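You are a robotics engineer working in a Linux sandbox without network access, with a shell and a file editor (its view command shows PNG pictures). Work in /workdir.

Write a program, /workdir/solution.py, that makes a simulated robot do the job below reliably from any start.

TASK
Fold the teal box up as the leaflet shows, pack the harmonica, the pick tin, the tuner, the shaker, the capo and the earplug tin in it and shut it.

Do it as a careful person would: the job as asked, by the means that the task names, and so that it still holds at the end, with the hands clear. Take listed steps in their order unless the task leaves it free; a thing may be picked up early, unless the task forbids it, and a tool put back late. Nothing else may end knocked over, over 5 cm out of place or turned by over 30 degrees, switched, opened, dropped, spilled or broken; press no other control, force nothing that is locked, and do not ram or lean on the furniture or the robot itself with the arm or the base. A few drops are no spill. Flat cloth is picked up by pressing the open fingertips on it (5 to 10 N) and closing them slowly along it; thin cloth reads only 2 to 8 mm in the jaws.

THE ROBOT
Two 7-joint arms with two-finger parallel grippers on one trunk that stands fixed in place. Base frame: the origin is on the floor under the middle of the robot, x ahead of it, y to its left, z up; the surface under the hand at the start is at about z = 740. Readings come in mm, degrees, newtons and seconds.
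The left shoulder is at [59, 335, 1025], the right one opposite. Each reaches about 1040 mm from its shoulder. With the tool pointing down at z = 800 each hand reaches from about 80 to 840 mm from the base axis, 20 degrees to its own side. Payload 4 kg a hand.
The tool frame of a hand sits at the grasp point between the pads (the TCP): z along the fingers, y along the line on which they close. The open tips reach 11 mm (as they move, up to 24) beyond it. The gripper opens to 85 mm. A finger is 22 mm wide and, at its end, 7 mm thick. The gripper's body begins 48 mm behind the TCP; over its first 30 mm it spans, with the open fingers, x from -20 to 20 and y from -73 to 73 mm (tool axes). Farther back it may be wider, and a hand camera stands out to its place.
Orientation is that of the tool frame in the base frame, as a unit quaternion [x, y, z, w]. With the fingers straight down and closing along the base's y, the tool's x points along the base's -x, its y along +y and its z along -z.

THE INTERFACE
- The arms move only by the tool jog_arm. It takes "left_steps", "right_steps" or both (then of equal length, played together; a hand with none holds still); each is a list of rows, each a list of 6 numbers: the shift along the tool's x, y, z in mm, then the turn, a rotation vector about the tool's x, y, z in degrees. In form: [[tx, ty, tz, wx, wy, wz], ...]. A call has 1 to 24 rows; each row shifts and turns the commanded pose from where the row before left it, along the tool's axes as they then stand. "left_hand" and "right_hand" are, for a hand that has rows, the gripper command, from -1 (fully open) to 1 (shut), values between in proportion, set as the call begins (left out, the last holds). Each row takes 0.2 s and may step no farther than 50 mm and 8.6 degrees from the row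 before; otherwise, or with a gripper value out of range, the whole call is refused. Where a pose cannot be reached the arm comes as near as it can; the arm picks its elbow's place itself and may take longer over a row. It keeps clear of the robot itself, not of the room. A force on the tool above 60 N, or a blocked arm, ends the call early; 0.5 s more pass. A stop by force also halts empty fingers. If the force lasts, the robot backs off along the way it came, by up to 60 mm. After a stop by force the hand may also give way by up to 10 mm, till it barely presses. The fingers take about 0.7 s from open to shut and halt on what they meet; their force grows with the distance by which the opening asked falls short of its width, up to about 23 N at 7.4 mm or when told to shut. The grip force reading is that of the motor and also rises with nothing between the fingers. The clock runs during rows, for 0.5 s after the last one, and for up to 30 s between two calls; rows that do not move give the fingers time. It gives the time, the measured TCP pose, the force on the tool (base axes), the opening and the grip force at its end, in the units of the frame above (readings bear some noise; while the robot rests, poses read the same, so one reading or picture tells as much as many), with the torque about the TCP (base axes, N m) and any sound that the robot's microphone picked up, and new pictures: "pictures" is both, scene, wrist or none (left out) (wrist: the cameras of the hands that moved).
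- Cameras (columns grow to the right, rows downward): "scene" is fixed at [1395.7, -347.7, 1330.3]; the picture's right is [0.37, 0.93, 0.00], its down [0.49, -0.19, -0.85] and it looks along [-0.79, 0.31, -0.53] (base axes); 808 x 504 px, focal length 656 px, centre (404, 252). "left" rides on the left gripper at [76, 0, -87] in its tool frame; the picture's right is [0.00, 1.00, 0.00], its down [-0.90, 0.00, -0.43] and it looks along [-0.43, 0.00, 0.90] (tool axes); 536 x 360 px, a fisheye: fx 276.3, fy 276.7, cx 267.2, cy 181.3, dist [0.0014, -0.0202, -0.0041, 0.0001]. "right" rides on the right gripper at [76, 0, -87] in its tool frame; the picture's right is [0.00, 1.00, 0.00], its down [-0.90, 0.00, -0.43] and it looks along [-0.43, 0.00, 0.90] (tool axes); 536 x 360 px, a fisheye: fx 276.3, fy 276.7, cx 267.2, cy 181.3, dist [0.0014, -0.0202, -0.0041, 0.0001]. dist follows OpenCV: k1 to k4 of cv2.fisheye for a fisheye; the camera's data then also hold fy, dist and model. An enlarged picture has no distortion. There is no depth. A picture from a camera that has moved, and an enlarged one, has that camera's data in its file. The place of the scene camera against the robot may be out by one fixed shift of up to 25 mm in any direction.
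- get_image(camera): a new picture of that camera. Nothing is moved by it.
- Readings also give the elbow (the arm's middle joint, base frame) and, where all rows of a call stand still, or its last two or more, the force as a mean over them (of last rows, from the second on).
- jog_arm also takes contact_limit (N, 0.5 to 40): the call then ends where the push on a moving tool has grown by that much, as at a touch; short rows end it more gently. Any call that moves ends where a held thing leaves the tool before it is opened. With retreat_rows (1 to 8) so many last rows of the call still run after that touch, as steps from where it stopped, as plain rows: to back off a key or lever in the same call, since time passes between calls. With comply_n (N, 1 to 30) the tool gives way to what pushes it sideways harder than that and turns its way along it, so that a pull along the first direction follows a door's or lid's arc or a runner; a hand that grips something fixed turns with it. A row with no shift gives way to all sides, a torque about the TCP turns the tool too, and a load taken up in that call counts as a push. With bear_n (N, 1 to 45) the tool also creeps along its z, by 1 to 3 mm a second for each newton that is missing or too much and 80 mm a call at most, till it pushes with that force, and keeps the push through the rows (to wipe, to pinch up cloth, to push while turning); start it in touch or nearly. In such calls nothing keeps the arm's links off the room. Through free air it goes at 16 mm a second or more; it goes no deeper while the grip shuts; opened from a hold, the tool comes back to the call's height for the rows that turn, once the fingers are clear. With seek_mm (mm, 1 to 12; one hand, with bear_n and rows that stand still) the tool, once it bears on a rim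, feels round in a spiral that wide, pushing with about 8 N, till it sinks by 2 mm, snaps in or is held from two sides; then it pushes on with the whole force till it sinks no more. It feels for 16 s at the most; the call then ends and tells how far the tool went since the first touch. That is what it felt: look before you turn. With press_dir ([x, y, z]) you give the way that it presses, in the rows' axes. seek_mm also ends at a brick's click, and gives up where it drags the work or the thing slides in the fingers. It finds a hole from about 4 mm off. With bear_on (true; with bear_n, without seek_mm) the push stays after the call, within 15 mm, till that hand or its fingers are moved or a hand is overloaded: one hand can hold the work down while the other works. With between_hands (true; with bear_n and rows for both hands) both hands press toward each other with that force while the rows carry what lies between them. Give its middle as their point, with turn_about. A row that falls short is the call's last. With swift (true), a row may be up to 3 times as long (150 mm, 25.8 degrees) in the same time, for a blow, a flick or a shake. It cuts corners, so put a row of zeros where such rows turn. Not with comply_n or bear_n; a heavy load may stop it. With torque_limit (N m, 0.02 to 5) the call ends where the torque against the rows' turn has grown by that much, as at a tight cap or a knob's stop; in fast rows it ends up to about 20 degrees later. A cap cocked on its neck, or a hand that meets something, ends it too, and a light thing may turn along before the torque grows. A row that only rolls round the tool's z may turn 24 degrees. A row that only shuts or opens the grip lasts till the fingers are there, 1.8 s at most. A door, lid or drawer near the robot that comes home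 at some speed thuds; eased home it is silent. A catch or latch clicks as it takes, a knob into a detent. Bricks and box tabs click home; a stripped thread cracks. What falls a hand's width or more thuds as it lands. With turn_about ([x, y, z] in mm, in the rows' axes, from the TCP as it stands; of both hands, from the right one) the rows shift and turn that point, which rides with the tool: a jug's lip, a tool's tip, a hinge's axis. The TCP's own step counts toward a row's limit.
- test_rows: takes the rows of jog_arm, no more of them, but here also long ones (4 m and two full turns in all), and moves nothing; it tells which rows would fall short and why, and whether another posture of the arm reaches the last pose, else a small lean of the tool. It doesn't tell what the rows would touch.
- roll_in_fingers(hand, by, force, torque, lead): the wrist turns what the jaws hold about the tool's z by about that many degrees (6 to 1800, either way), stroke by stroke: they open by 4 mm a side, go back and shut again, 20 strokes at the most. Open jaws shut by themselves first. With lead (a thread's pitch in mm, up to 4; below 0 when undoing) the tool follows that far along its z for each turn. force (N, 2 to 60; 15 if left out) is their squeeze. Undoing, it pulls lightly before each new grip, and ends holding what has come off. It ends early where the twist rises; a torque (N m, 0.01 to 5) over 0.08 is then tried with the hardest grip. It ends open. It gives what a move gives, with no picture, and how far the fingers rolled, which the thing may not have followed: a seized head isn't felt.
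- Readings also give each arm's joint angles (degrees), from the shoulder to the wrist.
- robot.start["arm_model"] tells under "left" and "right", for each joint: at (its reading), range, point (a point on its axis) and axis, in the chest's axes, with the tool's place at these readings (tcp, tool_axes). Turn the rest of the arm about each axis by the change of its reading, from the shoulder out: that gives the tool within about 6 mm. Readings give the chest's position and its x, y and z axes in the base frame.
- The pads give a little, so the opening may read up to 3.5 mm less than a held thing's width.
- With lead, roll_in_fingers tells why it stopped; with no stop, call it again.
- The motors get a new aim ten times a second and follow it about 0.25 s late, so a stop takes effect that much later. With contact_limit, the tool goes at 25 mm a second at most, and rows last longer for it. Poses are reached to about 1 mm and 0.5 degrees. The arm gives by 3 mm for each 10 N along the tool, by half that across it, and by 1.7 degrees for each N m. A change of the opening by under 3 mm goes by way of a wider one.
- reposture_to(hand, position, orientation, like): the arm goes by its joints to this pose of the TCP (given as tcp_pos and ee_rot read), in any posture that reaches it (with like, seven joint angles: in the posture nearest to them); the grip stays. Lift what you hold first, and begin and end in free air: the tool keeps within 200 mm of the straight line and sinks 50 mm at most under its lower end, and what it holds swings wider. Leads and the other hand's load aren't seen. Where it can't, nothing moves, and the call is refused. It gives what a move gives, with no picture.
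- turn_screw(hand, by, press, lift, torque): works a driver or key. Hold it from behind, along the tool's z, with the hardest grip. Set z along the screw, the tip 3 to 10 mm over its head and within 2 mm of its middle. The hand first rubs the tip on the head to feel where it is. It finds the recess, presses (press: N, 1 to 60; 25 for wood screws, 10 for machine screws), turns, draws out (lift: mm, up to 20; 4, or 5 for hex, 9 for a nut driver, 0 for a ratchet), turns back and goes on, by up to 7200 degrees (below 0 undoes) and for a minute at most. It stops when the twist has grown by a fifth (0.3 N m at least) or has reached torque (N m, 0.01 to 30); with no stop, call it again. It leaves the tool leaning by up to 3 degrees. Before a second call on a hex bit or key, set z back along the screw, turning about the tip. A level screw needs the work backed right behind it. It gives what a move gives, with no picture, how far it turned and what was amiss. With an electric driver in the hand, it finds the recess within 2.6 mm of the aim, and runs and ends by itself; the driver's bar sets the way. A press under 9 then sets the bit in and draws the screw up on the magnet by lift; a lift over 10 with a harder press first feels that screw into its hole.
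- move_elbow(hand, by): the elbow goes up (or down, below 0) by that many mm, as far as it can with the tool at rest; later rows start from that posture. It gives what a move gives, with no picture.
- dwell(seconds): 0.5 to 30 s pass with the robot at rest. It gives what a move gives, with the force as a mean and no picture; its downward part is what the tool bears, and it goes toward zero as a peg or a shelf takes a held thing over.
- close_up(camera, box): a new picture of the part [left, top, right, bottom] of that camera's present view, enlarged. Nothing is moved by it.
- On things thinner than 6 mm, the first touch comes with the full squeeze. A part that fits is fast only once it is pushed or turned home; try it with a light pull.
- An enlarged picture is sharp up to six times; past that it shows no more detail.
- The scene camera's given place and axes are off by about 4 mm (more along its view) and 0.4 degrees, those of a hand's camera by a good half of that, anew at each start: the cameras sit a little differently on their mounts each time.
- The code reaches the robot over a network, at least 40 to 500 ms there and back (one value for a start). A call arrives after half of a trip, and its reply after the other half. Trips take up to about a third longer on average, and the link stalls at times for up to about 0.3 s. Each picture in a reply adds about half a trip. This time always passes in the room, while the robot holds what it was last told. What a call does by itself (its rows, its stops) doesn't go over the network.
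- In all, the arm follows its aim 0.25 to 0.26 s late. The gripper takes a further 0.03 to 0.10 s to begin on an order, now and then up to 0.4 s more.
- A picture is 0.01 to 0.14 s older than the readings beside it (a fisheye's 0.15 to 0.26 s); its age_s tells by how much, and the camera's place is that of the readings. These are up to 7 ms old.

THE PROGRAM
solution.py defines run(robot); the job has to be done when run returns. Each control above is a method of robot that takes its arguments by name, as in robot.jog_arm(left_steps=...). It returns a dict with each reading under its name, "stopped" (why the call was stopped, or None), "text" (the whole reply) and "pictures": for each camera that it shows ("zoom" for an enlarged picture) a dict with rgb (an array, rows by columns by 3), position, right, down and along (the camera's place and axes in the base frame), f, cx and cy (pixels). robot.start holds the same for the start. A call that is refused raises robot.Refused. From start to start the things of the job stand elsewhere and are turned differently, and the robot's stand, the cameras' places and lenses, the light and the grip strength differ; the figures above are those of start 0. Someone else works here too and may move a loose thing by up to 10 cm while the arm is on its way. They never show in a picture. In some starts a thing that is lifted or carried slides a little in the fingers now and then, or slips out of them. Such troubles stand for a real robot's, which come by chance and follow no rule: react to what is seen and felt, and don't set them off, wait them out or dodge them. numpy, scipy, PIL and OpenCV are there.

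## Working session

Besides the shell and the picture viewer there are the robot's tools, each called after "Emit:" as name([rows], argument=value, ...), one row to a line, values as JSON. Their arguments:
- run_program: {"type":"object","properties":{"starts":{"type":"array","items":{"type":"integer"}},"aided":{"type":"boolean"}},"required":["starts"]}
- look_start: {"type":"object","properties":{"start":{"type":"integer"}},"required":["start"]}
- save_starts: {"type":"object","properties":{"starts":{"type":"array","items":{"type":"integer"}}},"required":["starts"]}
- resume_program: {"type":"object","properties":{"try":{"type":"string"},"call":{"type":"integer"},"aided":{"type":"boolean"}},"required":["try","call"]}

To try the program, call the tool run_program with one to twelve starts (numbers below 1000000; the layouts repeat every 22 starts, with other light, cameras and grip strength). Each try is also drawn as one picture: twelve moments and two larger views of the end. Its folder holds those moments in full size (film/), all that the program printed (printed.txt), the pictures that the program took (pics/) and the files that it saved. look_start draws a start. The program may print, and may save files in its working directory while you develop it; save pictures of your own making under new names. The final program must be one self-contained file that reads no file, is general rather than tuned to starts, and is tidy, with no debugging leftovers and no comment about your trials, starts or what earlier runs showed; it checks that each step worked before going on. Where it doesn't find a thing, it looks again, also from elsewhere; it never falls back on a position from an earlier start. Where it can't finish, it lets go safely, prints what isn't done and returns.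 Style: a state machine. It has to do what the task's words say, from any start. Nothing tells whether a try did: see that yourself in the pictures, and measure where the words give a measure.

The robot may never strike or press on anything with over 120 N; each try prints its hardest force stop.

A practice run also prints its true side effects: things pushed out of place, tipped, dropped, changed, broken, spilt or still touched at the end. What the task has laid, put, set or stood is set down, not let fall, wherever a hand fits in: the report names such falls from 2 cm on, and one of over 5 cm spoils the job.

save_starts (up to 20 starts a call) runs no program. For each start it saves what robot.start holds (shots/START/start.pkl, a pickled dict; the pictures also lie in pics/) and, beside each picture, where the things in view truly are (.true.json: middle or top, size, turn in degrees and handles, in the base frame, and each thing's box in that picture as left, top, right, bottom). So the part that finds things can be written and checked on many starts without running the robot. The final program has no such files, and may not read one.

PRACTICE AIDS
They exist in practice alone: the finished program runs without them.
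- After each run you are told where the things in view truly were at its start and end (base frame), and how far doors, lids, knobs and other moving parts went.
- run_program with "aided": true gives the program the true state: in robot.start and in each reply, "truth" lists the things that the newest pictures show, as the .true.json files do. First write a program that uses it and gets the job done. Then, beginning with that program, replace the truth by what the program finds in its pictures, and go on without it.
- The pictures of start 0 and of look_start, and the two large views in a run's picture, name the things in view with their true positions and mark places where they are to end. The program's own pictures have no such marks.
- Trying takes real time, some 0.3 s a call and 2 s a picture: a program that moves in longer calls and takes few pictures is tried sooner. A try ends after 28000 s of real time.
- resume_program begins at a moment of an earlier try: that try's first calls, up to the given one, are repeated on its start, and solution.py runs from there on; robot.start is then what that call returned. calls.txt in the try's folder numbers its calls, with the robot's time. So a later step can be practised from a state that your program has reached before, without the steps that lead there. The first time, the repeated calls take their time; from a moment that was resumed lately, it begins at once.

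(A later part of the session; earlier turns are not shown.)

```bash
cd /workdir && cat src/j_fold.py src/k_shut.py src/l_machine.py dev/debug.py dev/build.py dev/ld.py dev/ed.py dev/lg.sh
```

```text
# ---------------------------------------------------------------- folding

UPRIGHT = pointing(0)
CROSSWISE = pointing(-90)
HOLD_FOR_SIDES = Hold("left", vec(0, 45, CARD), pointing(0, 22, 90), 35)
HOLD_FOR_BACK_EARS = Hold("right", vec(0, -35, CARD), pointing(0, 22, -90), 30)
HOLD_FOR_FRONT = Hold("left", vec(0, 25, CARD), pointing(90, 20, 90), 35)
HOLD_FOR_FLAPS = Hold("right", vec(0, 175, CARD), pointing(0, 35, -90), 35)
RAISED = 17                     # from this angle on, a fingertip fits under a panel


def centre(cell):
    """Slides the flat blank under both hands to where they reach all of it."""
    grips = {cell.left: ((0, 200, 7), pointing(0, 10, 90)), cell.right: ((0, -40, 7), pointing(0, 10, -90))}
    for attempt in range(5):
        for arm in sorted(cell.arms, key=lambda arm: arm.pose.place[2]):
            arm.travel(shifted(cell.box.pose(*grips[arm]), 80 * Z), opening=0)
        cell.look()
        start = vec(*cell.box.place)
        miss = cell.place - start
        if (abs(miss) < vec(7, 6, 2.5) * (1 + attempt / 4)).all():
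            return
        make_room(cell)
        move_together({arm: [shifted(cell.box.pose(*grips[arm]), h * Z) for h in (45, 15, 3, 0)] for arm in grips})
        move_together({arm: [arm.aim] * 4 for arm in grips}, bear_n=8)
        count = int(np.clip((norm(miss[:2]) + 3.5 * abs(miss[2])) / 7, 6, MAX_ROWS))
        stages = [Box(*(start + (k + 1) / count * miss)) for k in range(count)]
        sunk = {arm: (arm.aim.place - cell.box.pose(*grips[arm]).place) * Z for arm in grips}
        move_together({arm: [shifted(box.pose(*grips[arm]), sunk[arm]) for box in stages] for arm in grips}, bear_n=8)
        move_together({arm: [shifted(arm.aim, h * Z) for h in (8, 20, 50, 85)] for arm in grips})
        cell.box = stages[-1]
    raise Failed("the blank does not follow the hands")


def crease(cell, hold, name, least, fold, *arguments):
    """Works on a crease until its panel stays up at `least` degrees or more."""
    for _ in range(3):
        if cell.box[name] < least:
            fold(cell, cell.hold(hold), *arguments)
            cell.look(name)
    if cell.box[name] < least:
        raise Failed(f"the {name} springs back to {cell.box[name]:.0f} degrees")


def lift_edge(cell, arm, hinge, outward, width, axes, force, stages=(15, 35, 55), run_up=0):
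    """Raises a flat panel by friction: the fingers push its edge toward the crease and go up on an arc."""
    def ray(angle):
        c, s = cos_sin(angle)
        return cell.box.axes @ (c * outward + s * Z)

    beside = vec(*hinge, 4) + (width + 18) * outward
    cell.descend(arm, beside + run_up * outward, axes)
    cell.trace(arm, [beside], axes)
    arm.settle(cell.box.pose(beside, axes))
    if not arm.shift(-6 * Z, step=1, contact_limit=2):
        arm.shift(1.5 * Z)
    arm.press(force, -ray(0), [shifted(arm.aim, 0.3 * Z)], wait=1.0)
    for start, end in zip((0, *stages), stages):
        arc = [shifted(arm.aim, width * (ray(angle) - ray(start))) for angle in np.linspace(start, end, 7)[1:]]
        arm.press(force, -ray((start + end) / 2), arc)
    arm.sync()
    arm.shift(0.8 * width * ray(0) + 8 * Z, step=12)
    arm.sync()


def fold_side(cell, arm, s):
    """Bends a side wall well past upright and keeps it there until the crease has set."""
    if cell.box[SIDES[s] + " side"] < RAISED:
        lift_edge(cell, arm, (96.5 * s, 10), s * X, 47.2, UPRIGHT, 14)
    else:
        cell.descend(arm, (160 * s, 10, 8), UPRIGHT)
    way_in = np.array([(160, 10, 8), (125, -5, 10), (105, -20, 25), (95, -20, 28), (70, -20, 34), (62, -20, 25.5)])
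    way_out = np.array([(70, -20, 36), (95, -20, 34), (125, -20, 34), (130, -20, 85)])
    cell.trace(arm, way_in * (s, 1, 1), UPRIGHT)
    arm.settle(arm.aim)
    arm.follow([], wait=4.0)
    cell.trace(arm, way_out * (s, 1, 1), UPRIGHT, wait=0.2)


def fold_ear(cell, arm, s, end):
    """Sweeps an ear round the corner of the box (end: -1 at the front, 1 at the back) until its crease has set."""
    def behind(angle, height, gap=0):
        c, n = cos_sin(angle)
        radius, offset = 44 - 2 * end, min(11 * abs(c) + 8.8 * n * (angle > 20) + 1.5, 14) + gap
        point = (s * (97.5 - radius * n + offset * c), end * (68.2 + radius * c + offset * n), height)
        return point, pointing(0, 0 if gap else s * 4 * max(0, 1 - angle / 90))

    cell.descend(arm, *behind(0, 13, gap=24))
    angles = np.linspace(0, 156, 15)
    heights = np.interp(angles, (0, 60, 128), (13, 11, 8))
    arm.follow([cell.box.pose(*behind(*spot)) for spot in zip(angles, heights)], 15, wait=3.2)
    way_back = [(140, 12), (120, 20), (100, 30), (80, 40), (65, 50), (60, 90)]
    arm.follow([cell.box.pose(*behind(*spot)) for spot in way_back], 20, wait=0.2)


def straighten_side(cell, arm, s):
    cell.descend(arm, (140 * s, -10, 30), UPRIGHT)
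    cell.trace(arm, [(107 * s, -10, 30), (107 * s, -10, 30), (130 * s, -10, 30)], UPRIGHT, step=6)
    arm.shift(60 * Z, wait=0.2)


def sides(cell):
    for s, name in SIDES.items():
        crease(cell, HOLD_FOR_SIDES, name + " side", 70, fold_side, s)


def ears(cell):
    for s in (1, -1):
        crease(cell, HOLD_FOR_SIDES, SIDES[s] + " front ear", 78, fold_ear, s, -1)
    for s in (1, -1):
        crease(cell, HOLD_FOR_BACK_EARS, SIDES[s] + " back ear", 74, fold_ear, s, 1)


def roll_over(cell, arm):
    """Raises the front wall with one finger, rolls its inner half over the ears with the other, and pinches."""
    def straddle(v, w, lean, opening):
        return (0, v, w), pointing(0, lean, -90), (0, opening / 2, tip_length(opening))

    cell.approach(arm, *straddle(-150, 90, 30, 46), opening=46)
    arm.settle(cell.box.pose(*straddle(-150, 32, 55, 46)))
    arm.follow([cell.box.pose(*straddle(v, w, 55, 46)) for v, w in ((-110, 32), (-74, 35))], 8)
    for stage in ((-75, 32, 38, 43), (-77, 29, 24, 39), (-77, 26, 16, 36), (-76, 22, 8, 33),
                  (-74, 14, 0, 28), (-74, 13, 0, 16)):
        if arm.follow([cell.box.pose(*straddle(*stage))], 4, 4, stage[3], contact_limit=28) or arm.force[2] > 38:
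            raise Failed("the front wall jams as it is rolled over")
    arm.grip(0)
    thickness = arm.opening
    arm.grip(30)
    arm.shift(70 * Z)
    if not 5 < thickness < 13:
        raise Failed(f"the rolled front wall is {thickness:.0f} mm thick")


def front_wall(cell):
    box = cell.box
    for s, name in SIDES.items():
        crease(cell, HOLD_FOR_FRONT, name + " side", 82, straighten_side, s)
    arm = cell.hold(HOLD_FOR_FRONT)
    if box["front wall"] < RAISED and box["wall top"] + box["inner wall"] < 45:
        lift_edge(cell, arm, (0, -120), -Y, 49, CROSSWISE, 16)
        cell.trace(arm, [(0, -185, 8), (0, -150, 10), (0, -128, 28), (0, -107, 30)], CROSSWISE, step=8)
        cell.trace(arm, [(0, -125, 35), (0, -165, 35), (0, -165, 85)], CROSSWISE, wait=0.2)
        cell.look("inner wall")
        if box["wall top"] + box["inner wall"] < 45:
            raise Failed("the inner wall did not come up")
    if box["front wall"] < RAISED:
        lift_edge(cell, arm, (0, -71.5), -Y, 50, CROSSWISE, 16, run_up=25)
        arm.shift(40 * Z, wait=0.2)
        cell.look("front wall")
        if box["front wall"] < RAISED:
            raise Failed("the front wall did not come up")
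    if box["front wall"] < 80:
        roll_over(cell, arm)
    cell.approach(arm, (0, -67, 62), CROSSWISE, opening=0)
    arm.settle(arm.aim)
    arm.press(25, -Z, wait=1.6)
    arm.sync()
    height = box.local(arm.pose.place)[2] - TIP[2]
    arm.shift(60 * Z, step=20, wait=0.2)
    box.state.update({name: 90.0 for name in PANELS if name.endswith(("side", "front ear", "front wall", "top", "inner wall"))})
    cell.look("front wall")
    if box["front wall"] < 82 or not 45 < height < 54:
        raise Failed("the front wall's tabs are not home")


def fold_wing(cell, arm, s):
    """Presses a wing flat on the lid for as long as leaves it leaning in a little."""
    axes, again = pointing(0, 10 - 10 * s, 180), cell.box[SIDES[s] + " wing"] > 70
    if cell.box[SIDES[s] + " wing"] < RAISED:
        lift_edge(cell, arm, (91.9 * s, 192), s * X, 38.8, UPRIGHT, 13, (20, 50))
    else:
        cell.descend(arm, (145 * s, 192, 7), UPRIGHT)
    cell.trace(arm, [(145 * s, 192, 7), (122 * s, 192, 8), (102 * s, 192, 22)], UPRIGHT, step=15)
    v = 205 + 5 * s
    cell.trace(arm, [(84 * s, v, 24), (70 * s, v, 18), (68 * s, v, 5)], axes, step=25, wait=2.0 if again else 3.0 - 0.6 * s)
    cell.trace(arm, [(72 * s, v, 25), (92 * s, v, 32), (112 * s, v, 32), (112 * s, v, 85)], axes, step=18, wait=0.2)


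def fold_flap(cell, arm):
    """Bends the flap only to upright, so that it keeps the spring that later holds the lid shut."""
    if cell.box["flap"] < RAISED:
        lift_edge(cell, arm, (0, 251.6), Y, 38.4, CROSSWISE, 15, (20, 50))
    else:
        cell.descend(arm, (0, 304, 7), CROSSWISE)
    cell.trace(arm, [(0, 304, 7), (0, 282, 8), (0, 262, 22), (0, 255, 24)], CROSSWISE, wait=1.6)
    cell.trace(arm, [(0, 290, 24), (0, 290, 85)], CROSSWISE, step=20, wait=0.2)


def lid_flaps(cell):
    for s, name in SIDES.items():
        crease(cell, HOLD_FOR_BACK_EARS, name + " back ear", 74, fold_ear, s, 1)
    crease(cell, HOLD_FOR_FLAPS, "near wing", 88, fold_wing, -1)
    crease(cell, HOLD_FOR_FLAPS, "flap", 40, fold_flap)
    crease(cell, HOLD_FOR_FLAPS, "far wing", 88, fold_wing, 1)
# ---------------------------------------------------------------- shutting

HOLD_FOR_LID = Hold("right", vec(0, -75, 50), pointing(-90, 28, -90), 22)
LEADING_EDGE = (-11, 0, TIP[2])
# The fingertip's way (v, w, lean) behind the lid: it raises the lid, slides down to the back wall,
# where a push turns that wall rather than the lid, and then takes both over the box.
RAISE_LID = [(228, 54, 28), (207, 81, 28), (183, 100, 28), (163, 107, 30), (139, 100, 33), (122.5, 20, 35)]
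RAISE_BACK_WALL = [(119, 37, 33), (114.5, 53, 31), (101.5, 69.5, 29), (85, 79, 28), (63, 83.5, 28), (31.5, 80.5, 28),
                   (23, 78.5, 30)]


def ray(angle):
    return vec(0, *cos_sin(angle))


def behind_lid(box, v, w, lean):
    return box.pose((0, v, w), pointing(90, lean, 90), LEADING_EDGE)


def around_flap(box, slope, bend):
    """The open hand with one fingertip on the flap and one on the lid, for a slope of the lid and bend of the flap."""
    tip = vec(0, 71.5, 2) + 47.1 * ray(88) + 133 * ray(slope) + 25 * ray(slope + bend) + 1.5 * ray(slope + bend - 90)
    c, s = cos_sin(bend)
    lean = np.degrees(np.arcsin((25 * s + 1.5 - 1.5 * c) / 45)) - 180 + slope
    return box.pose(tip, pointing(0, lean, -90), (0, 22.5, tip_length(45)))


def loosen_lid(cell, arm):
    """Lifts the flat lid by its flap, so that it stays high enough for the fingers to get behind it."""
    axes, part, hinge = pointing(0, 15, 90), (0, 4.5, TIP[2]), vec(0, 118.6, 2)
    cell.descend(arm, (0, 286, 15), axes, part)
    arm.settle(arm.aim)
    cell.trace(arm, [(0, 252, 15)], axes, part, 8)
    cell.trace(arm, [hinge + 134.5 * ray(angle) for angle in np.linspace(12, 72, 9)], axes, part, 20, wait=0.8)
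    way_back = [hinge + radius * ray(angle) for radius, angle in ((137, 58), (142, 45), (165, 35), (175, 35), (200, 43))]
    cell.trace(arm, way_back, axes, part, 20, wait=0.2)


def bring_lid_over(cell):
    box = cell.box
    if box["back wall"] < RAISED:
        crease(cell, HOLD_FOR_LID, "lid", 22, loosen_lid)
    arm = cell.hold(HOLD_FOR_LID)
    cell.approach(arm, (0, 265, 140), pointing(90))
    arm.follow([behind_lid(box, 256, 48, 5), behind_lid(box, 233, 48, 28)], 20)
    arm.follow([behind_lid(box, *spot) for spot in RAISE_LID], 12, 5)
    arm.follow([behind_lid(box, *spot) for spot in RAISE_BACK_WALL], 7)
    cell.right.sync()
    cell.right.shift(box.axes @ vec(-4, -8, 18), step=6)
    cell.holding = None
    cell.trace(cell.right, [(0, -120, 110)], HOLD_FOR_LID.axes, step=30)
    arm.follow([behind_lid(box, 20.5, 77, 32)], 3, 5)
    cell.trace(cell.right, [(0, -110, 150)], pointing(0, 10, -90), step=45, opening=45, wait=0.2)
    box.state.update({"back wall": 90.0, "lid": 64.0, "near back ear": 90.0, "far back ear": 90.0})
    cell.look("lid")
    if not 145 < box["back wall"] + box["lid"] < 163:
        raise Failed("the lid did not come over the box")


def tuck_flap(cell):
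    """The right hand bends the flap in behind the front wall while the left one backs the box."""
    box, left, right = cell.box, cell.left, cell.right
    right.settle(shifted(around_flap(box, 155, 42), 25 * Z))
    right.follow([around_flap(box, 155, 42)], 8)
    left.follow([behind_lid(box, v, w, 25) for v, w in ((50, 95), (90, 70), (88, 38), (74, 38))], 15)
    right.follow([around_flap(box, 155, bend) for bend in range(50, 121, 10)], 4)
    right.follow([around_flap(box, *stage) for stage in ((160, 119), (164, 117), (167, 114))], 4)
    on_lid = (0, -22.5, tip_length(45))
    right.follow([box.pose((0, v, w), pointing(0, lean, -90), on_lid)
                  for v, w, lean in ((-28, 71, 18), (-34, 66, 8), (-36, 56, 0))], 4)
    cell.trace(right, [(0, -36, 47)], UPRIGHT, on_lid, 2, wait=2.0)
    left.shift(box.axes @ vec(0, 30, 10), step=8)
    right.shift(14 * Z, step=2)
    for arm in cell.arms:
        cell.approach(arm, (0, 170 * arm.side, 150), pointing(0, 15, 90 * arm.side))


def shut(cell):
    cell.look()
    bring_lid_over(cell)
    tuck_flap(cell)
    cell.right.call("dwell", seconds=4)
    cell.box.state.update({"back wall": 89.0, "lid": 91.0, "flap": 90.0})
    cell.look("lid")
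    if cell.box["back wall"] + cell.box["lid"] < 175:
        raise Failed("the lid does not stay shut")
# ---------------------------------------------------------------- the state machine

State = namedtuple("State", "work goal following recovery")
STATES = {
    "survey": State(survey, "find the box and the things", "make room", None),
    "make room": State(make_room, "move things out of the way", "centre", "look again"),
    "centre": State(centre, "slide the blank within reach", "sides", "clear again"),
    "sides": State(sides, "fold the sides up", "ears", "clear again"),
    "ears": State(ears, "fold the ears in", "front wall", "clear again"),
    "front wall": State(front_wall, "roll the front wall over the ears", "lid flaps", "clear again"),
    "lid flaps": State(lid_flaps, "fold the lid's wings and flap", "pack", "clear again"),
    "pack": State(pack, "pack the things", "shut", "look again"),
    "shut": State(shut, "shut the lid", "done", "look again"),
    "look again": State(look_again, "find the box and the things again", None, None),
    "clear again": State(lambda cell: look_again(cell) or make_room(cell), "make room again", None, None),
}
ATTEMPTS = 5


def let_go(cell):
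    for _ in range(2):
        try:
            return cell.let_go()
        except (Failed, cell.robot.Refused) as trouble:
            print(f"While letting go: {trouble}.")


def run_from(cell, state):
    """Runs the states in turn. A recovery state leads back to the state that failed."""
    pending, failures = state, Counter()
    while state != "done":
        try:
            STATES[state].work(cell)
            state = pending = STATES[state].following or pending
        except (Failed, cell.robot.Refused) as trouble:
            print(f"Trying to {STATES[state].goal}: {trouble}.")
            let_go(cell)
            failures[state] += 1
            if failures[state] == ATTEMPTS:
                break
            state = STATES[state].recovery or state
    return pending


def run(robot):
    state = run_from(Cell(robot), "survey")
    if state == "done":
        print("The box is folded, packed and shut.")
    while state != "done":
        print(f"Not done: {STATES[state].goal}.")
        state = STATES[state].following


# ================================================================ development hooks
import pickle, base64, sys, traceback, time, copy
np.set_printoptions(suppress=True, precision=1, linewidth=220)
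class Dbg:
    n = 0; truth = {}; fresh = {}; views = []; looks = []; snaps = []; t = 0; fits = []
LOG = open('log.txt', 'w', buffering=1)
def log(*a): print(f'[{Dbg.n} {Dbg.t:.0f}s]', *a, file=LOG)
KNOWN = ('time', 'stops so far', 'left_', 'right_', 'chest', 'left joints allow', 'right joints allow')
def short(n): return ''.join(w[0] for w in n.replace('wing', 'Wing').split())
def tname(n): return n.replace('teal box ', '').replace('left', 'near').replace('right', 'far').replace('lid ', '')
def where():
    return '/'.join(f'{f.name}' for f in traceback.extract_stack() if f.name not in ('<module>', 'run', 'run_from', 'w', 'g', 'call', 'follow', 'where', 'main') and f.filename == where.__code__.co_filename)
class Rob:
    def __init__(s, r): s.r = r; s.start = r.start; s.Refused = r.Refused
    def __getattr__(s, f):
        def g(**k):
            Dbg.n += 1
            r = getattr(s.r, f)(**k); Dbg.t = r.get('time', Dbg.t)
            for t in r.get('truth') or []: Dbg.truth[tname(t['name'])] = Dbg.fresh[tname(t['name'])] = t
            if f not in ('get_image', 'close_up'):
                ex = [l for l in r['text'].split('\n') if not l.startswith(KNOWN) and 'as much as was asked' not in l]
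                o = ''; c = getattr(Dbg, 'cell', None)
                for h in ('left', 'right'):
                    if h + '_steps' in k and c and c.box:
                        R = Rotation.from_quat(r[h + '_ee_rot']).as_matrix()
                        o += f" {h[0].upper()} tip {c.box.local(vec(*r[h + '_tcp_pos']) + 24 * R[:, 2])} F {vec(*r[h + '_contact_force']) @ c.box.axes} g {r[h + '_gripper_width']:.0f} e {vec(*r[h + '_elbow']).astype(int)}"
                log('  .', where(), ' '.join(o.split()), ('!! ' + ' / '.join(ex)[:300]) if ex else '')
                if PROBE and any(p in where() for p in PROBE.split(',')) and f == 'jog_arm':
                    Dbg.fresh = {}; c.scene_view(c.box.point(corners_of((-120, 120), (-150, 30) if 'front' in where() else (-90, 140), (0, 90))))
                    log('    probe', f'v{len(Dbg.views) - 1}', ' '.join(f"{short(k)}={t['now']:.0f}" for k, t in sorted(Dbg.fresh.items()) if abs(t.get('now', 0)) > 2))
            return r
        return g
_init = View.__init__
def init(s, picture, mount, blocks):
    _init(s, picture, mount, blocks); s.id = len(Dbg.views)
    cam = [c for c, m in Dbg.cell.mounts.items() if m is mount][0]
    Dbg.views.append(dict(n=Dbg.n, cam=cam, pic={k: v for k, v in picture.items() if k != 'rgb'}, blocks=blocks, truth=dict(Dbg.truth), where=where(),
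                          jpg=cv2.imencode('.jpg', picture['rgb'], [cv2.IMWRITE_JPEG_QUALITY, 97, cv2.IMWRITE_JPEG_SAMPLING_FACTOR, cv2.IMWRITE_JPEG_SAMPLING_FACTOR_444])[1]))
View.__init__ = init
_track = Box.track
def track(s, views, *a):
    before = dict(s.state); t0 = time.process_time(); ok = _track(s, views, *a); T = {k: t['now'] for k, t in Dbg.fresh.items() if 'now' in t}
    if 'teal box' in Dbg.fresh:
        b = Dbg.fresh['teal box']; T.update(x=b['centre'][0], y=b['centre'][1], yaw=b['yaw'])
    Dbg.fresh = {}
    Dbg.looks.append(dict(views=[v.id for v in views], args=a, before=before, after=dict(s.state), truth=T, where=where(), n=Dbg.n))
    log('LOOK', where(), f'v{views[0].id}', [short(x) for x in a[0]][:3], ok, f"q {getattr(s, 'share', 0):.2f} {time.process_time() - t0:.1f}s", ' '.join(f"{short(k) if k in PANELS else k}={v:.0f}" + (f"({T[k]:.0f})" if k in T and abs(T[k] - v) > 1.6 else '') for k, v in s.state.items() if abs(v) > 2 or abs(T.get(k, 0)) > 2))
    if OVERRIDE: s.state.update(T); return True
    return ok
Box.track = track
_tfit = Thing.fit
def tfit(s, views, *a):
    b = s.place.copy(); _tfit(s, views, *a); t = Dbg.truth.get(s.name); w = where()
    Dbg.fits.append(dict(name=s.name, before=b, after=s.place.copy(), size=s.size, foot=s.foot, score=s.score, views=[v.id for v in views], truth=t, where=w, args=a))
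    if s.seen or 'find_thing' not in w:
        log(' fit', w.replace('/tfit', ''), f'v{views[-1].id}', s.name, s.place, f'{s.score:.2f}', f"err {s.place[:2] - t['centre'][:2]} {wrap(s.place[2] - t['yaw'], 180):.0f} z {t['foot_top_z']} tilt {t['tilt']}" if t else '')
    return s
Thing.fit = tfit
def snap(cell, name):
    d = dict(box=cell.box and dict(cell.box.state), table=cell.table and dict(cell.table.__dict__), place=cell.place, mounts=cell.mounts, packed=cell.packed,
             things={n: (t.place, t.size, t.foot) for n, t in cell.things.items()}, holding=[k for k, v in globals().items() if v is cell.holding and k.startswith('HOLD')], aims=[tuple(a.aim) for a in cell.arms])
    Dbg.snaps.append((Dbg.n, name, copy.deepcopy(d)))
def wrapped(name, work):
    def w(cell):
        snap(cell, name); log('STATE', name, cell.place)
        if name == STOP or Dbg.fails > MAXFAIL: raise SystemExit
        try: work(cell)
        except (Failed, cell.robot.Refused) as e: log('FAILED', name, e); Dbg.fails += 1; raise
    return w
Dbg.fails = 0
for k, v in STATES.items(): STATES[k] = v._replace(work=wrapped(k, v.work))
def run(robot):
    robot = Rob(robot); state = 'survey'
    if 'left_tcp_pos' not in robot.start: robot.start = robot.dwell(seconds=.5)
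    cell = Dbg.cell = Cell(robot)
    try:
        if RESUME:
            _, state, d = pickle.loads(base64.b64decode(RESUME))
            cell.box = Box(0, 0, 0); cell.box.state = d['box']; cell.table = Table.__new__(Table); cell.table.__dict__ = d['table']
            cell.place, cell.mounts, cell.packed = d['place'], d['mounts'], d['packed']
            cell.things = {n: Thing(n, *t) for n, t in d['things'].items()}; cell.holding = globals()[d['holding'][0]] if d['holding'] else None
            for a, p in zip(cell.arms, d['aims']): a.aim = Pose(*p)
            cell.scene = cell.view('scene')
        state = run_from(cell, state); log('END', state); print('END', state)
    except SystemExit: log('END stopped')
    except Exception: log('END crash', traceback.format_exc()); print(traceback.format_exc()[-600:])
    pickle.dump(dict(views=Dbg.views, looks=Dbg.looks, snaps=Dbg.snaps, mounts=cell.mounts, fits=Dbg.fits), open('dbg.pkl', 'wb'))
"""python dev/build.py [final] [override] [stop=STATE] [maxfail=N] [resume=RUNDIR:STATE[:k]]"""
import sys,glob,pickle,base64
A=dict((a.split('=')+[1])[:2] for a in sys.argv[1:])
s='\n\n'.join(open(f).read() for f in sorted(glob.glob('/workdir/src/*.py')))
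if 'final' not in A:
    res=None
    if 'resume' in A:
        d,st,*k=A['resume'].split(':')
        sn=[x for x in pickle.load(open(f'/workdir/runs/{d}/dbg.pkl','rb'))['snaps'] if x[1]==st][int(k[0]) if k else 0]
        print('resume at call',sn[0]);res=base64.b64encode(pickle.dumps(sn))
    s+=f"\nOVERRIDE={'override' in A};PROBE={A.get('probe')!r};STOP={A.get('stop')!r};MAXFAIL={A.get('maxfail',99)};RESUME={res!r}\n"+open('/workdir/dev/debug.py').read()
compile(s,'s','exec');open('/workdir/solution.py','w').write(s);print(len(s.split('\n')),'lines')
import sys,glob;sys.path.insert(0,'/workdir/dev')
from data import *
for f in sorted(glob.glob('/workdir/src/*.py')): exec(compile(open(f).read(),f,'exec'))
np.set_printoptions(suppress=True,precision=2,linewidth=200)
def mkview(d,mounts):
    tag,c,p,T,h=d
    bl=[b@h[0][1].T+h[0][0] for b in hand_blocks(h[1])[:4]] if h else []
    return View(p,mounts[c],bl)
def draw(v,box,k=2):
    im=cv2.resize(v.picture['rgb'],None,fx=k,fy=k);im[cv2.resize(v.clear,None,fx=k,fy=k)<.5]//=2
    e=box.edges();pts,px,_=box.rims(v,e);g,vis,t,a=box.find_rims(v,e,2)
    for p,gg,vv in zip(px,g,vis):
        if vv: cv2.circle(im,tuple(int(x) for x in (p+.5)*k),1,(255,255,0) if gg else (255,0,0),-1)
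    return im
class Run:
    def __init__(s,d):
        s.name=d.split('/')[-1];s.__dict__.update(pickle.load(open(d+'/dbg.pkl','rb')));s.c={}
    def view(s,i):
        if i not in s.c:
            v=s.views[i];s.c[i]=View(dict(v['pic'],rgb=cv2.imdecode(v['jpg'],1)),s.mounts[v['cam']],v['blocks'])
            if len(s.c)>12: s.c.pop(next(iter(s.c)))
        return s.c[i]
def runs(*pats): return [Run(d) for p in pats for d in sorted(glob.glob(f'/workdir/runs/{p}*')) if glob.glob(d+'/dbg.pkl')]
def sub(f,a,b):
    import glob
    f=glob.glob(f'/workdir/src/{f}_*.py')[0] if len(f)==1 else f
    s=open(f).read(); assert s.count(a)==1,(f,a,s.count(a)); open(f,'w').write(s.replace(a,b))
def between(f,a,b,new):
    import glob
    f=glob.glob(f'/workdir/src/{f}_*.py')[0]
    s=open(f).read(); i=s.index(a); j=s.index(b,i+1) if b else len(s); open(f,'w').write(s[:i]+new+s[j:])
#!/bin/bash
# lg.sh RUN from to : move lines between call numbers
awk -v a=$2 -v b=$3 '{n=substr($1,2)+0} n>=a && n<=b' /workdir/runs/$1/log.txt | grep -v 'find_thing' | sed -E 's/\] +\. ([a-z_<>]+\/)*([a-z_]+\/[a-z_]+)/] \2/; s/; the commanded pose is now the measured one//; s/\[ /[/g' | ( [ -z "$4" ] && sed -E 's/ e \[[^]]*\]//g' || cat ) | cut -c1-230
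```

```bash
cd /workdir && dev/lg.sh 033_start19 0 175 | cut -c1-200
```

```text
[1 0s] STATE sides [535. -75.   0.]
[2 122s] approach/travel R tip [0.1 -144.8 120.2] F [0.3 -0.3 -0.6] g 0 
[3 124s] approach/travel L tip [-1.1 44.9 29.4] F [0.1 0. -0.2] g 0 
[4 125s] hold/settle L tip [0. 45.1 10. ] F [-0.9 0.3 0. ] g 0 
[5 127s] hold/press L tip [-1.6 46.3 3. ] F [-0.5 1.2 33.6] g 0 
[8 127s] LOOK sides/crease/hold/look/track v1 [] True q 0.00 0.0s x=535 y=-72 yaw=-2
[9 130s] approach/travel R tip [-161.8 9.7 27.1] F [-0.2 -1.4 0.5] g 0 
[10 132s] descend/trace R tip [-161.8 9.7 4.1] F [-0.6 0.3 -0.5] g 0 
[11 133s] lift_edge/trace R tip [-161.6 9.8 4.4] F [-0.4 -0. -0.1] g 0 
[12 134s] lift_edge/settle R tip [-161.7 9.8 4.3] F [-0.1 0.1 -1.1] g 0 
[13 136s] lift_edge/shift R tip [-161.7 9.9 0.1] F [0.7 0.6 1.6] g 0 
[14 138s] lift_edge/press R tip [-154.1 8.7 0.5] F [-13.2 -1. 6.2] g 0 
[15 139s] lift_edge/press R tip [-151.7 8.2 9.2] F [-13.4 -0.5 -1.1] g 0 
[16 141s] lift_edge/press R tip [-144. 7.9 26. ] F [-15.8 -1.6 3.7] g 0 
[17 143s] lift_edge/press R tip [-128. 8. 41.3] F [-8.7 -3.7 9. ] g 0 
[18 144s] lift_edge/shift R tip [-160.5 10.1 46.8] F [-0.4 0.1 0.1] g 0 
[19 148s] fold_side/trace R tip [-68.6 -20.5 28. ] F [-10.7 -1.1 8.5] g 0 
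[20 149s] fold_side/settle R tip [-67.6 -20.4 26.4] F [-9.5 -0.5 5.6] g 0 
[21 149s]     probe v4 nbe=-22 nfe=-22 ns=144
[22 151s] fold_side/settle R tip [-65. -20.2 25.3] F [-12.6 -1. 6.9] g 0 
[23 151s]     probe v5 nbe=-32 nfe=-32 ns=148
[24 152s] fold_side/settle R tip [-54.5 -19. 26.9] F [-2.4 0.1 5.9] g 0 
[25 152s]     probe v6 nbe=-37 nfe=-38 ns=148
[26 157s] crease/fold_side R tip [-54.5 -19. 27. ] F [-2.4 0.8 6.1] g 0 
[27 160s] fold_side/trace R tip [-129.4 -20.8 81.8] F [-0.5 0.2 -0.5] g 0 
[30 160s] LOOK sides/crease/look/track v7 ['ns'] True q 0.00 0.0s ns=0(87) nfe=0(-18) nbe=0(-18) x=541 y=-72
[31 165s] approach/travel R tip [161.5 10.6 26.5] F [-1. 0.2 0.1] g 0 
[32 166s] descend/trace R tip [161. 10.5 1.8] F [-0.2 -0.1 -0.3] g 0 
[33 167s] lift_edge/trace R tip [161.4 10.7 2.5] F [0. 0.1 -0.1] g 0 
[34 168s] lift_edge/settle R tip [161.3 10.6 2.4] F [-0.8 -0.2 -1.1] g 0 
[35 169s] lift_edge/settle R tip [162.2 10.1 4. ] F [-0.5 0.2 0.9] g 0 
[36 171s] lift_edge/shift R tip [161.7 10.6 0.1] F [-0.4 -0.7 1.1] g 0 
[37 173s] lift_edge/press R tip [151. 8.6 3.7] F [12. 0.8 -0.4] g 0 
[38 175s] lift_edge/press R tip [147.1 8. 15.7] F [13. -0.3 -1.3] g 0 
[39 177s] lift_edge/press R tip [137.4 8.1 32. ] F [11.5 -0.5 4.8] g 0 
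[40 179s] lift_edge/press R tip [121.6 8.5 43.7] F [6. -1.8 8.6] g 0 
[41 181s] lift_edge/shift R tip [152.2 11.2 42.4] F [-0.3 0.6 0.8] g 0 
[42 184s] fold_side/trace R tip [70.3 -22.3 30.2] F [10. 0.7 3.5] g 0 
[43 186s] fold_side/settle R tip [68.7 -22.6 29. ] F [7.4 0.8 3.2] g 0 
[44 186s]     probe v10 fbe=-14 ffe=-14 fs=142 nbe=-18 ns=87
[45 187s] fold_side/settle R tip [65.4 -21.9 27.7] F [11. -2.2 6.1] g 0 
[46 187s]     probe v11 fbe=-24 ffe=-24 fs=146 nbe=-18 ns=87
[47 188s] fold_side/settle R tip [62.4 -21. 26.2] F [9.7 -4.2 7.3] g 0 
[48 188s]     probe v12 fbe=-36 ffe=-36 fs=149 nbe=-18 ns=87
[49 193s] crease/fold_side R tip [55.5 -18.2 23.2] F [4.3 -1.7 5.2] g 0 
[50 197s] fold_side/trace R tip [121.2 -15.1 75.7] F [-0.3 -0.1 -0.6] g 0 
[53 197s] LOOK sides/crease/look/track v13 ['fs'] True q 0.00 0.0s ns=86 nfe=-18 nbe=-18 fs=0(90) ffe=0(-27) fbe=0(-27) x=536 y=-72
[53 197s] STATE ears [535. -75.   0.]
[54 200s] approach/travel R tip [134.3 -113.6 28.1] F [-0.6 -0.8 -0.2] g 0 
[55 201s] descend/trace R tip [134. -114. 12.9] F [-0.4 -0.5 -0.1] g 0 
[56 206s] crease/fold_ear R tip [65. -32. 8.3] F [-0.6 0.8 0.3] g 0 
[57 208s] crease/fold_ear R tip [65. -32.1 8.3] F [-0.8 -0.9 -0.3] g 0 
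[58 211s] crease/fold_ear R tip [64.1 -102.8 90.4] F [0.9 -0.7 0.1] g 0 
[61 211s] LOOK ears/crease/look/track v16 ['ffe'] True q 0.00 0.0s ns=86 nfe=-18 nbe=-18 fs=85 ffe=-27(89) fbe=-27 x=536 y=-72
[62 214s] approach/travel R tip [-134.2 -115. 27.6] F [-0.2 -0.2 0.6] g 0 
[63 215s] descend/trace R tip [-133.5 -115.4 12.2] F [0.3 -0.2 -0.1] g 0 
[64 221s] crease/fold_ear R tip [-64.9 -49.8 7.1] F [-0.9 -26.5 4.6] g 0 
[65 223s] crease/fold_ear R tip [-65.2 -49.4 7. ] F [-2.5 -25.7 5.8] g 0 
[66 225s] crease/fold_ear R tip [-63.1 -103.7 90. ] F [0.3 0.2 0.4] g 0 
[69 225s] LOOK ears/crease/look/track v19 ['nfe'] True q 0.00 0.0s ns=82(86) nfe=-18(54) nbe=-18 fs=89(84) ffe=91 fbe=-27 x=535(533) y=-61(-58) yaw=-9(-11)
[70 228s] approach/travel R tip [-134.7 -114.9 27.1] F [0.7 -0.1 -0.2] g 0 
[71 230s] descend/trace R tip [-135. -114.4 13. ] F [-0.1 -0.1 -0.3] g 0 
[72 235s] crease/fold_ear R tip [-66.5 -32.1 8.1] F [0.5 -0.5 0.1] g 0 
[73 237s] crease/fold_ear R tip [-66.5 -32. 8.1] F [0.5 -0.9 0.1] g 0 
[74 240s] crease/fold_ear R tip [-65.4 -103.5 90.5] F [-0. -0.5 0.6] g 0 
[77 240s] LOOK ears/crease/look/track v22 ['nfe'] True q 0.00 0.0s ns=83 nfe=64(90) nbe=-17 fs=85 ffe=90 fbe=-27 x=532 y=-61 yaw=-11
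[78 242s] release/shift L tip [-2.2 37.7 4. ] F [0.5 2.7 6.5] g 0 
[79 243s] release/shift L tip [-2.6 35.6 50.4] F [-0.5 -0.3 -0.4] g 0 
[80 245s] approach/travel L tip [1.4 154.3 119.6] F [-1. -1.1 0.2] g 0 
[81 247s] approach/travel R tip [0.4 -35.4 27.4] F [0.1 -0.1 0.2] g 0 
[82 248s] hold/settle R tip [0.9 -34.4 8.3] F [-0.1 -0.9 -0.1] g 0 
[83 250s] hold/press R tip [-0.5 -35.3 2.9] F [-1. 0.1 32.7] g 0 
[86 250s] LOOK ears/crease/hold/look/track v25 [] True q 0.00 0.0s ns=81 nfe=94(90) nbe=-17 fs=86(84) ffe=89 fbe=-27 x=529 y=-67 yaw=-11
[87 253s] approach/travel L tip [133.7 109.8 29.5] F [0.8 -0.5 1.4] g 0 
[88 255s] descend/trace L tip [133.8 109.7 13.6] F [-1.4 0.9 0.1] g 0 
[89 260s] crease/fold_ear L tip [66.9 35.5 8.3] F [-1.2 0.5 -0.4] g 0 
[90 262s] crease/fold_ear L tip [66.9 35.5 8.3] F [-1. 0.1 0.6] g 0 
[91 265s] crease/fold_ear L tip [67.8 101.9 90.5] F [0.3 0.2 0.3] g 0 
[94 265s] LOOK ears/crease/look/track v28 ['fbe'] True q 0.00 0.0s ns=81 nfe=90 nbe=-17 fs=85 ffe=89 fbe=-27(88) x=529 y=-67 yaw=-11
[95 268s] approach/travel L tip [-132.2 109.4 28.4] F [0.5 -0.4 0.5] g 0 
[96 269s] descend/trace L tip [-133.5 109.5 12.7] F [0.4 -0.2 -0.6] g 0 
[97 274s] crease/fold_ear L tip [-66.7 35.3 8.4] F [0.5 -0. -0.1] g 0 
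[98 277s] crease/fold_ear L tip [-66.7 35.3 8.4] F [0.4 -0.2 0.1] g 0 
[99 279s] crease/fold_ear L tip [-68.4 100.9 90.3] F [0.9 0.7 0.7] g 0 
[102 279s] LOOK ears/crease/look/track v31 ['nbe'] True q 0.00 0.1s ns=82 nfe=90 nbe=-17(89) fs=85 ffe=89 fbe=88 x=529 y=-67 yaw=-11
[102 279s] STATE front wall [535. -75.   0.]
[103 282s] release/shift R tip [2.5 -28.2 7.8] F [-0.2 0.1 0.5] g 0 
[104 283s] release/shift R tip [3.5 -26.9 58.9] F [1. -0.8 0.6] g 0 
[105 285s] approach/travel R tip [-0.8 -165.4 119. ] F [0.4 0.4 -0.3] g 0 
[106 289s] approach/travel L tip [-0.8 24.7 28.2] F [0.4 -0.2 0.1] g 0 
[107 290s] hold/settle L tip [0. 25.1 9.9] F [-0.6 0.1 0.6] g 0 
[108 292s] hold/press L tip [-0.8 25. 6.1] F [-1.3 0.5 35.1] g 0 
[111 292s] LOOK front_wall/hold/look/track v34 [] True q 0.00 0.1s ns=82 nfe=91 nbe=90 fs=85 ffe=90 fbe=88 x=529 y=-68 yaw=-11
[112 297s] approach/travel R tip [1.9 -186.9 26.2] F [0.1 0. -0.9] g 0 
[113 299s] descend/trace R tip [0.4 -187. 2.5] F [-0. 0.2 -0.6] g 0 
[114 300s] lift_edge/trace R tip [0.6 -186.8 2.9] F [-0.1 -0.4 -1.3] g 0 
[115 301s] lift_edge/settle R tip [0.6 -186.8 2.9] F [0.5 -0. 0.3] g 0 
[116 302s] lift_edge/settle R tip [0.3 -186.8 3.5] F [0.4 -0.2 0.7] g 0 
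[117 304s] lift_edge/shift R tip [0.1 -186.9 -2.2] F [-0.8 0.4 -0.1] g 0 
[118 304s] lift_edge/shift R tip [0.6 -187.3 -0.5] F [-0.1 0.5 -0.2] g 0 
[119 306s] lift_edge/press R tip [0.3 -181. -0.3] F [-0.4 -14.9 2.6] g 0 
[120 308s] lift_edge/press R tip [0.5 -179.3 11.5] F [-0.2 -16.1 1.1] g 0 
[121 310s] lift_edge/press R tip [0.6 -171. 28.5] F [-1.4 -15. 5.3] g 0 
[122 312s] lift_edge/press R tip [1.1 -151.6 42.4] F [-1.8 -8.8 9.2] g 0 
[123 313s] lift_edge/shift R tip [0.5 -187.4 46.9] F [-1.3 -0.9 -0.6] g 0 
[124 317s] front_wall/trace R tip [-0.2 -110.4 29.3] F [-0.2 -5.2 1.8] g 0 
[125 320s] front_wall/trace R tip [-0. -164.8 84.9] F [0.2 -0.4 0.4] g 0 
[128 320s] LOOK front_wall/look/track v37 ['iw'] True q 0.00 0.1s fw=0(10) wt=0(37) iw=-0(26) ns=82 nfe=90 nbe=91(89) fs=85 ffe=90 fbe=88 x=531 y=-62 yaw=-11
[129 323s] approach/travel R tip [-0.5 -164.1 26.9] F [-0.6 0.5 0.1] g 0 
[130 324s] descend/trace R tip [-0.6 -164.2 3.5] F [-0.1 1. 0.8] g 0 
[131 326s] lift_edge/trace R tip [-0.7 -139.1 4.1] F [-0. -0.9 1.1] g 0 
[132 327s] lift_edge/settle R tip [-0.3 -139.2 3.8] F [-0. -1.3 0.4] g 0 
[133 329s] lift_edge/shift R tip [-0.7 -138.7 0.3] F [-0.2 -0.2 0.1] g 0 
[134 331s] lift_edge/press R tip [-0.7 -134. 0. ] F [-1.2 -16.4 4.8] g 0 
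[135 332s] lift_edge/press R tip [-0.7 -131.2 11.2] F [-1.4 -14.9 1.8] g 0 
[136 334s] lift_edge/press R tip [-0.5 -121. 29.8] F [-2.1 -15.3 7.8] g 0 
[137 336s] lift_edge/press R tip [0. -97.3 36.6] F [0.8 -3.2 3. ] g 0 
[138 338s] lift_edge/shift R tip [-0.3 -134.8 44. ] F [-0.5 -0.2 -0.1] g 0 
[139 339s] front_wall/shift R tip [-0.1 -134.8 83.9] F [-0.5 0.4 -0.6] g 0 
[142 339s] LOOK front_wall/look/track v40 ['fw'] True q 0.00 0.1s fw=28(34) wt=39(37) iw=27 ns=82 nfe=90 nbe=91(89) fs=85 ffe=90 fbe=88 x=530 y=-62 yaw=-11
[143 343s] approach/travel R tip [0.1 -127.7 99.2] F [0.1 0.4 0.1] g 46 
[144 343s]     probe v43 fbe=88 fs=84 fw=34 iw=26 nbe=89 ns=82 wt=37
[145 345s] roll_over/settle R tip [-1.1 -134.2 49.5] F [0. 0.3 0.4] g 46 
[146 345s]     probe v44 fbe=88 fs=84 fw=34 iw=26 nbe=89 ns=82 wt=37
[147 347s] roll_over/settle R tip [0.6 -134.6 48.1] F [-0.8 -0.1 -1. ] g 46 
[148 347s]     probe v45 fbe=88 fs=84 fw=34 iw=26 nbe=89 ns=82 wt=37
[149 348s] roll_over/settle R tip [0.2 -133.6 49.6] F [0.6 0.1 -0.1] g 46 
[150 348s]     probe v46 fbe=88 fs=84 fw=34 iw=26 nbe=89 ns=82 wt=37
[151 351s] front_wall/roll_over R tip [0.3 -59.9 51.6] F [-0.2 -4.8 3.2] g 47 
[152 351s]     probe v47 fbe=88 ffe=89 fw=84 iw=27 nbe=89 nfe=90 wt=37
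[153 353s] front_wall/roll_over R tip [-0.4 -56.7 43.2] F [0.1 -0.2 1.8] g 43 
[154 353s]     probe v48 fbe=88 ffe=89 fw=86 iw=33 nbe=89 nfe=91 wt=52
[155 354s] front_wall/roll_over R tip [-0.2 -58.9 35.8] F [-0.1 -0.7 3.7] g 40 
[156 354s]     probe v49 fbe=88 ffe=91 fw=87 iw=44 nbe=89 nfe=91 wt=63
[157 356s] front_wall/roll_over R tip [0.1 -58.7 29.8] F [-1.7 0.2 3.2] g 37 
[158 356s]     probe v50 fbe=88 ffe=91 fw=88 iw=48 nbe=89 nfe=91 wt=74
[159 358s] front_wall/roll_over R tip [0.6 -58.9 24.4] F [-1. -0.2 3.3] g 33 
[160 358s]     probe v51 fbe=88 ffe=89 fw=87 iw=50 nbe=89 nfe=89 wt=84
[161 359s] front_wall/roll_over R tip [1.2 -59.5 15. ] F [-0.4 -1.1 3.7] g 29 
[162 359s]     probe v52 fbe=88 ffe=90 fw=89 iw=52 nbe=89 nfe=90 wt=96
[163 361s] front_wall/roll_over R tip [1.2 -63.3 14.6] F [-0.1 3.1 2.4] g 22 
[164 361s]     probe v53 fbe=88 ffe=90 fw=89 iw=65 nbe=89 nfe=90 wt=95
[165 362s] roll_over/grip R tip [1.2 -63.7 14.7] F [0.9 1.6 6. ] g 21 
[166 362s]     probe v54 fbe=88 ffe=90 fw=89 iw=70 nbe=89 nfe=90 wt=91
[167 364s] roll_over/grip R tip [1.1 -62.8 15.7] F [-1.9 1.9 2.4] g 30 
[168 364s]     probe v55 fbe=88 ffe=90 fw=88 iw=63 nbe=89 nfe=90 wt=88
[169 365s] roll_over/shift R tip [0.1 -67.4 81.8] F [-0.8 -0.7 -0.5] g 30 
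[170 365s]     probe v56 fbe=88 fs=90 fw=50 iw=36 nbe=89 ns=88 wt=52
[170 365s] FAILED front wall the rolled front wall is 21 mm thick
[171 366s] let_go/grip R tip [-0.3 -66.2 81.8] F [1.1 -0.8 0.3] g 40 
[172 368s] let_go/shift R tip [-0.4 -65.9 122.1] F [0.1 0.8 0.8] g 40 
[173 370s] let_go/shift R tip [1.9 -66.2 252.4] F [-0.7 0.9 -0.4] g 40 
[174 371s] release/shift L tip [-1.3 21.6 6.5] F [0.4 1.8 4.2] g 0 
[175 372s] release/shift L tip [-1.2 19.3 54. ] F [0. -0.1 -0.4] g 0 
```

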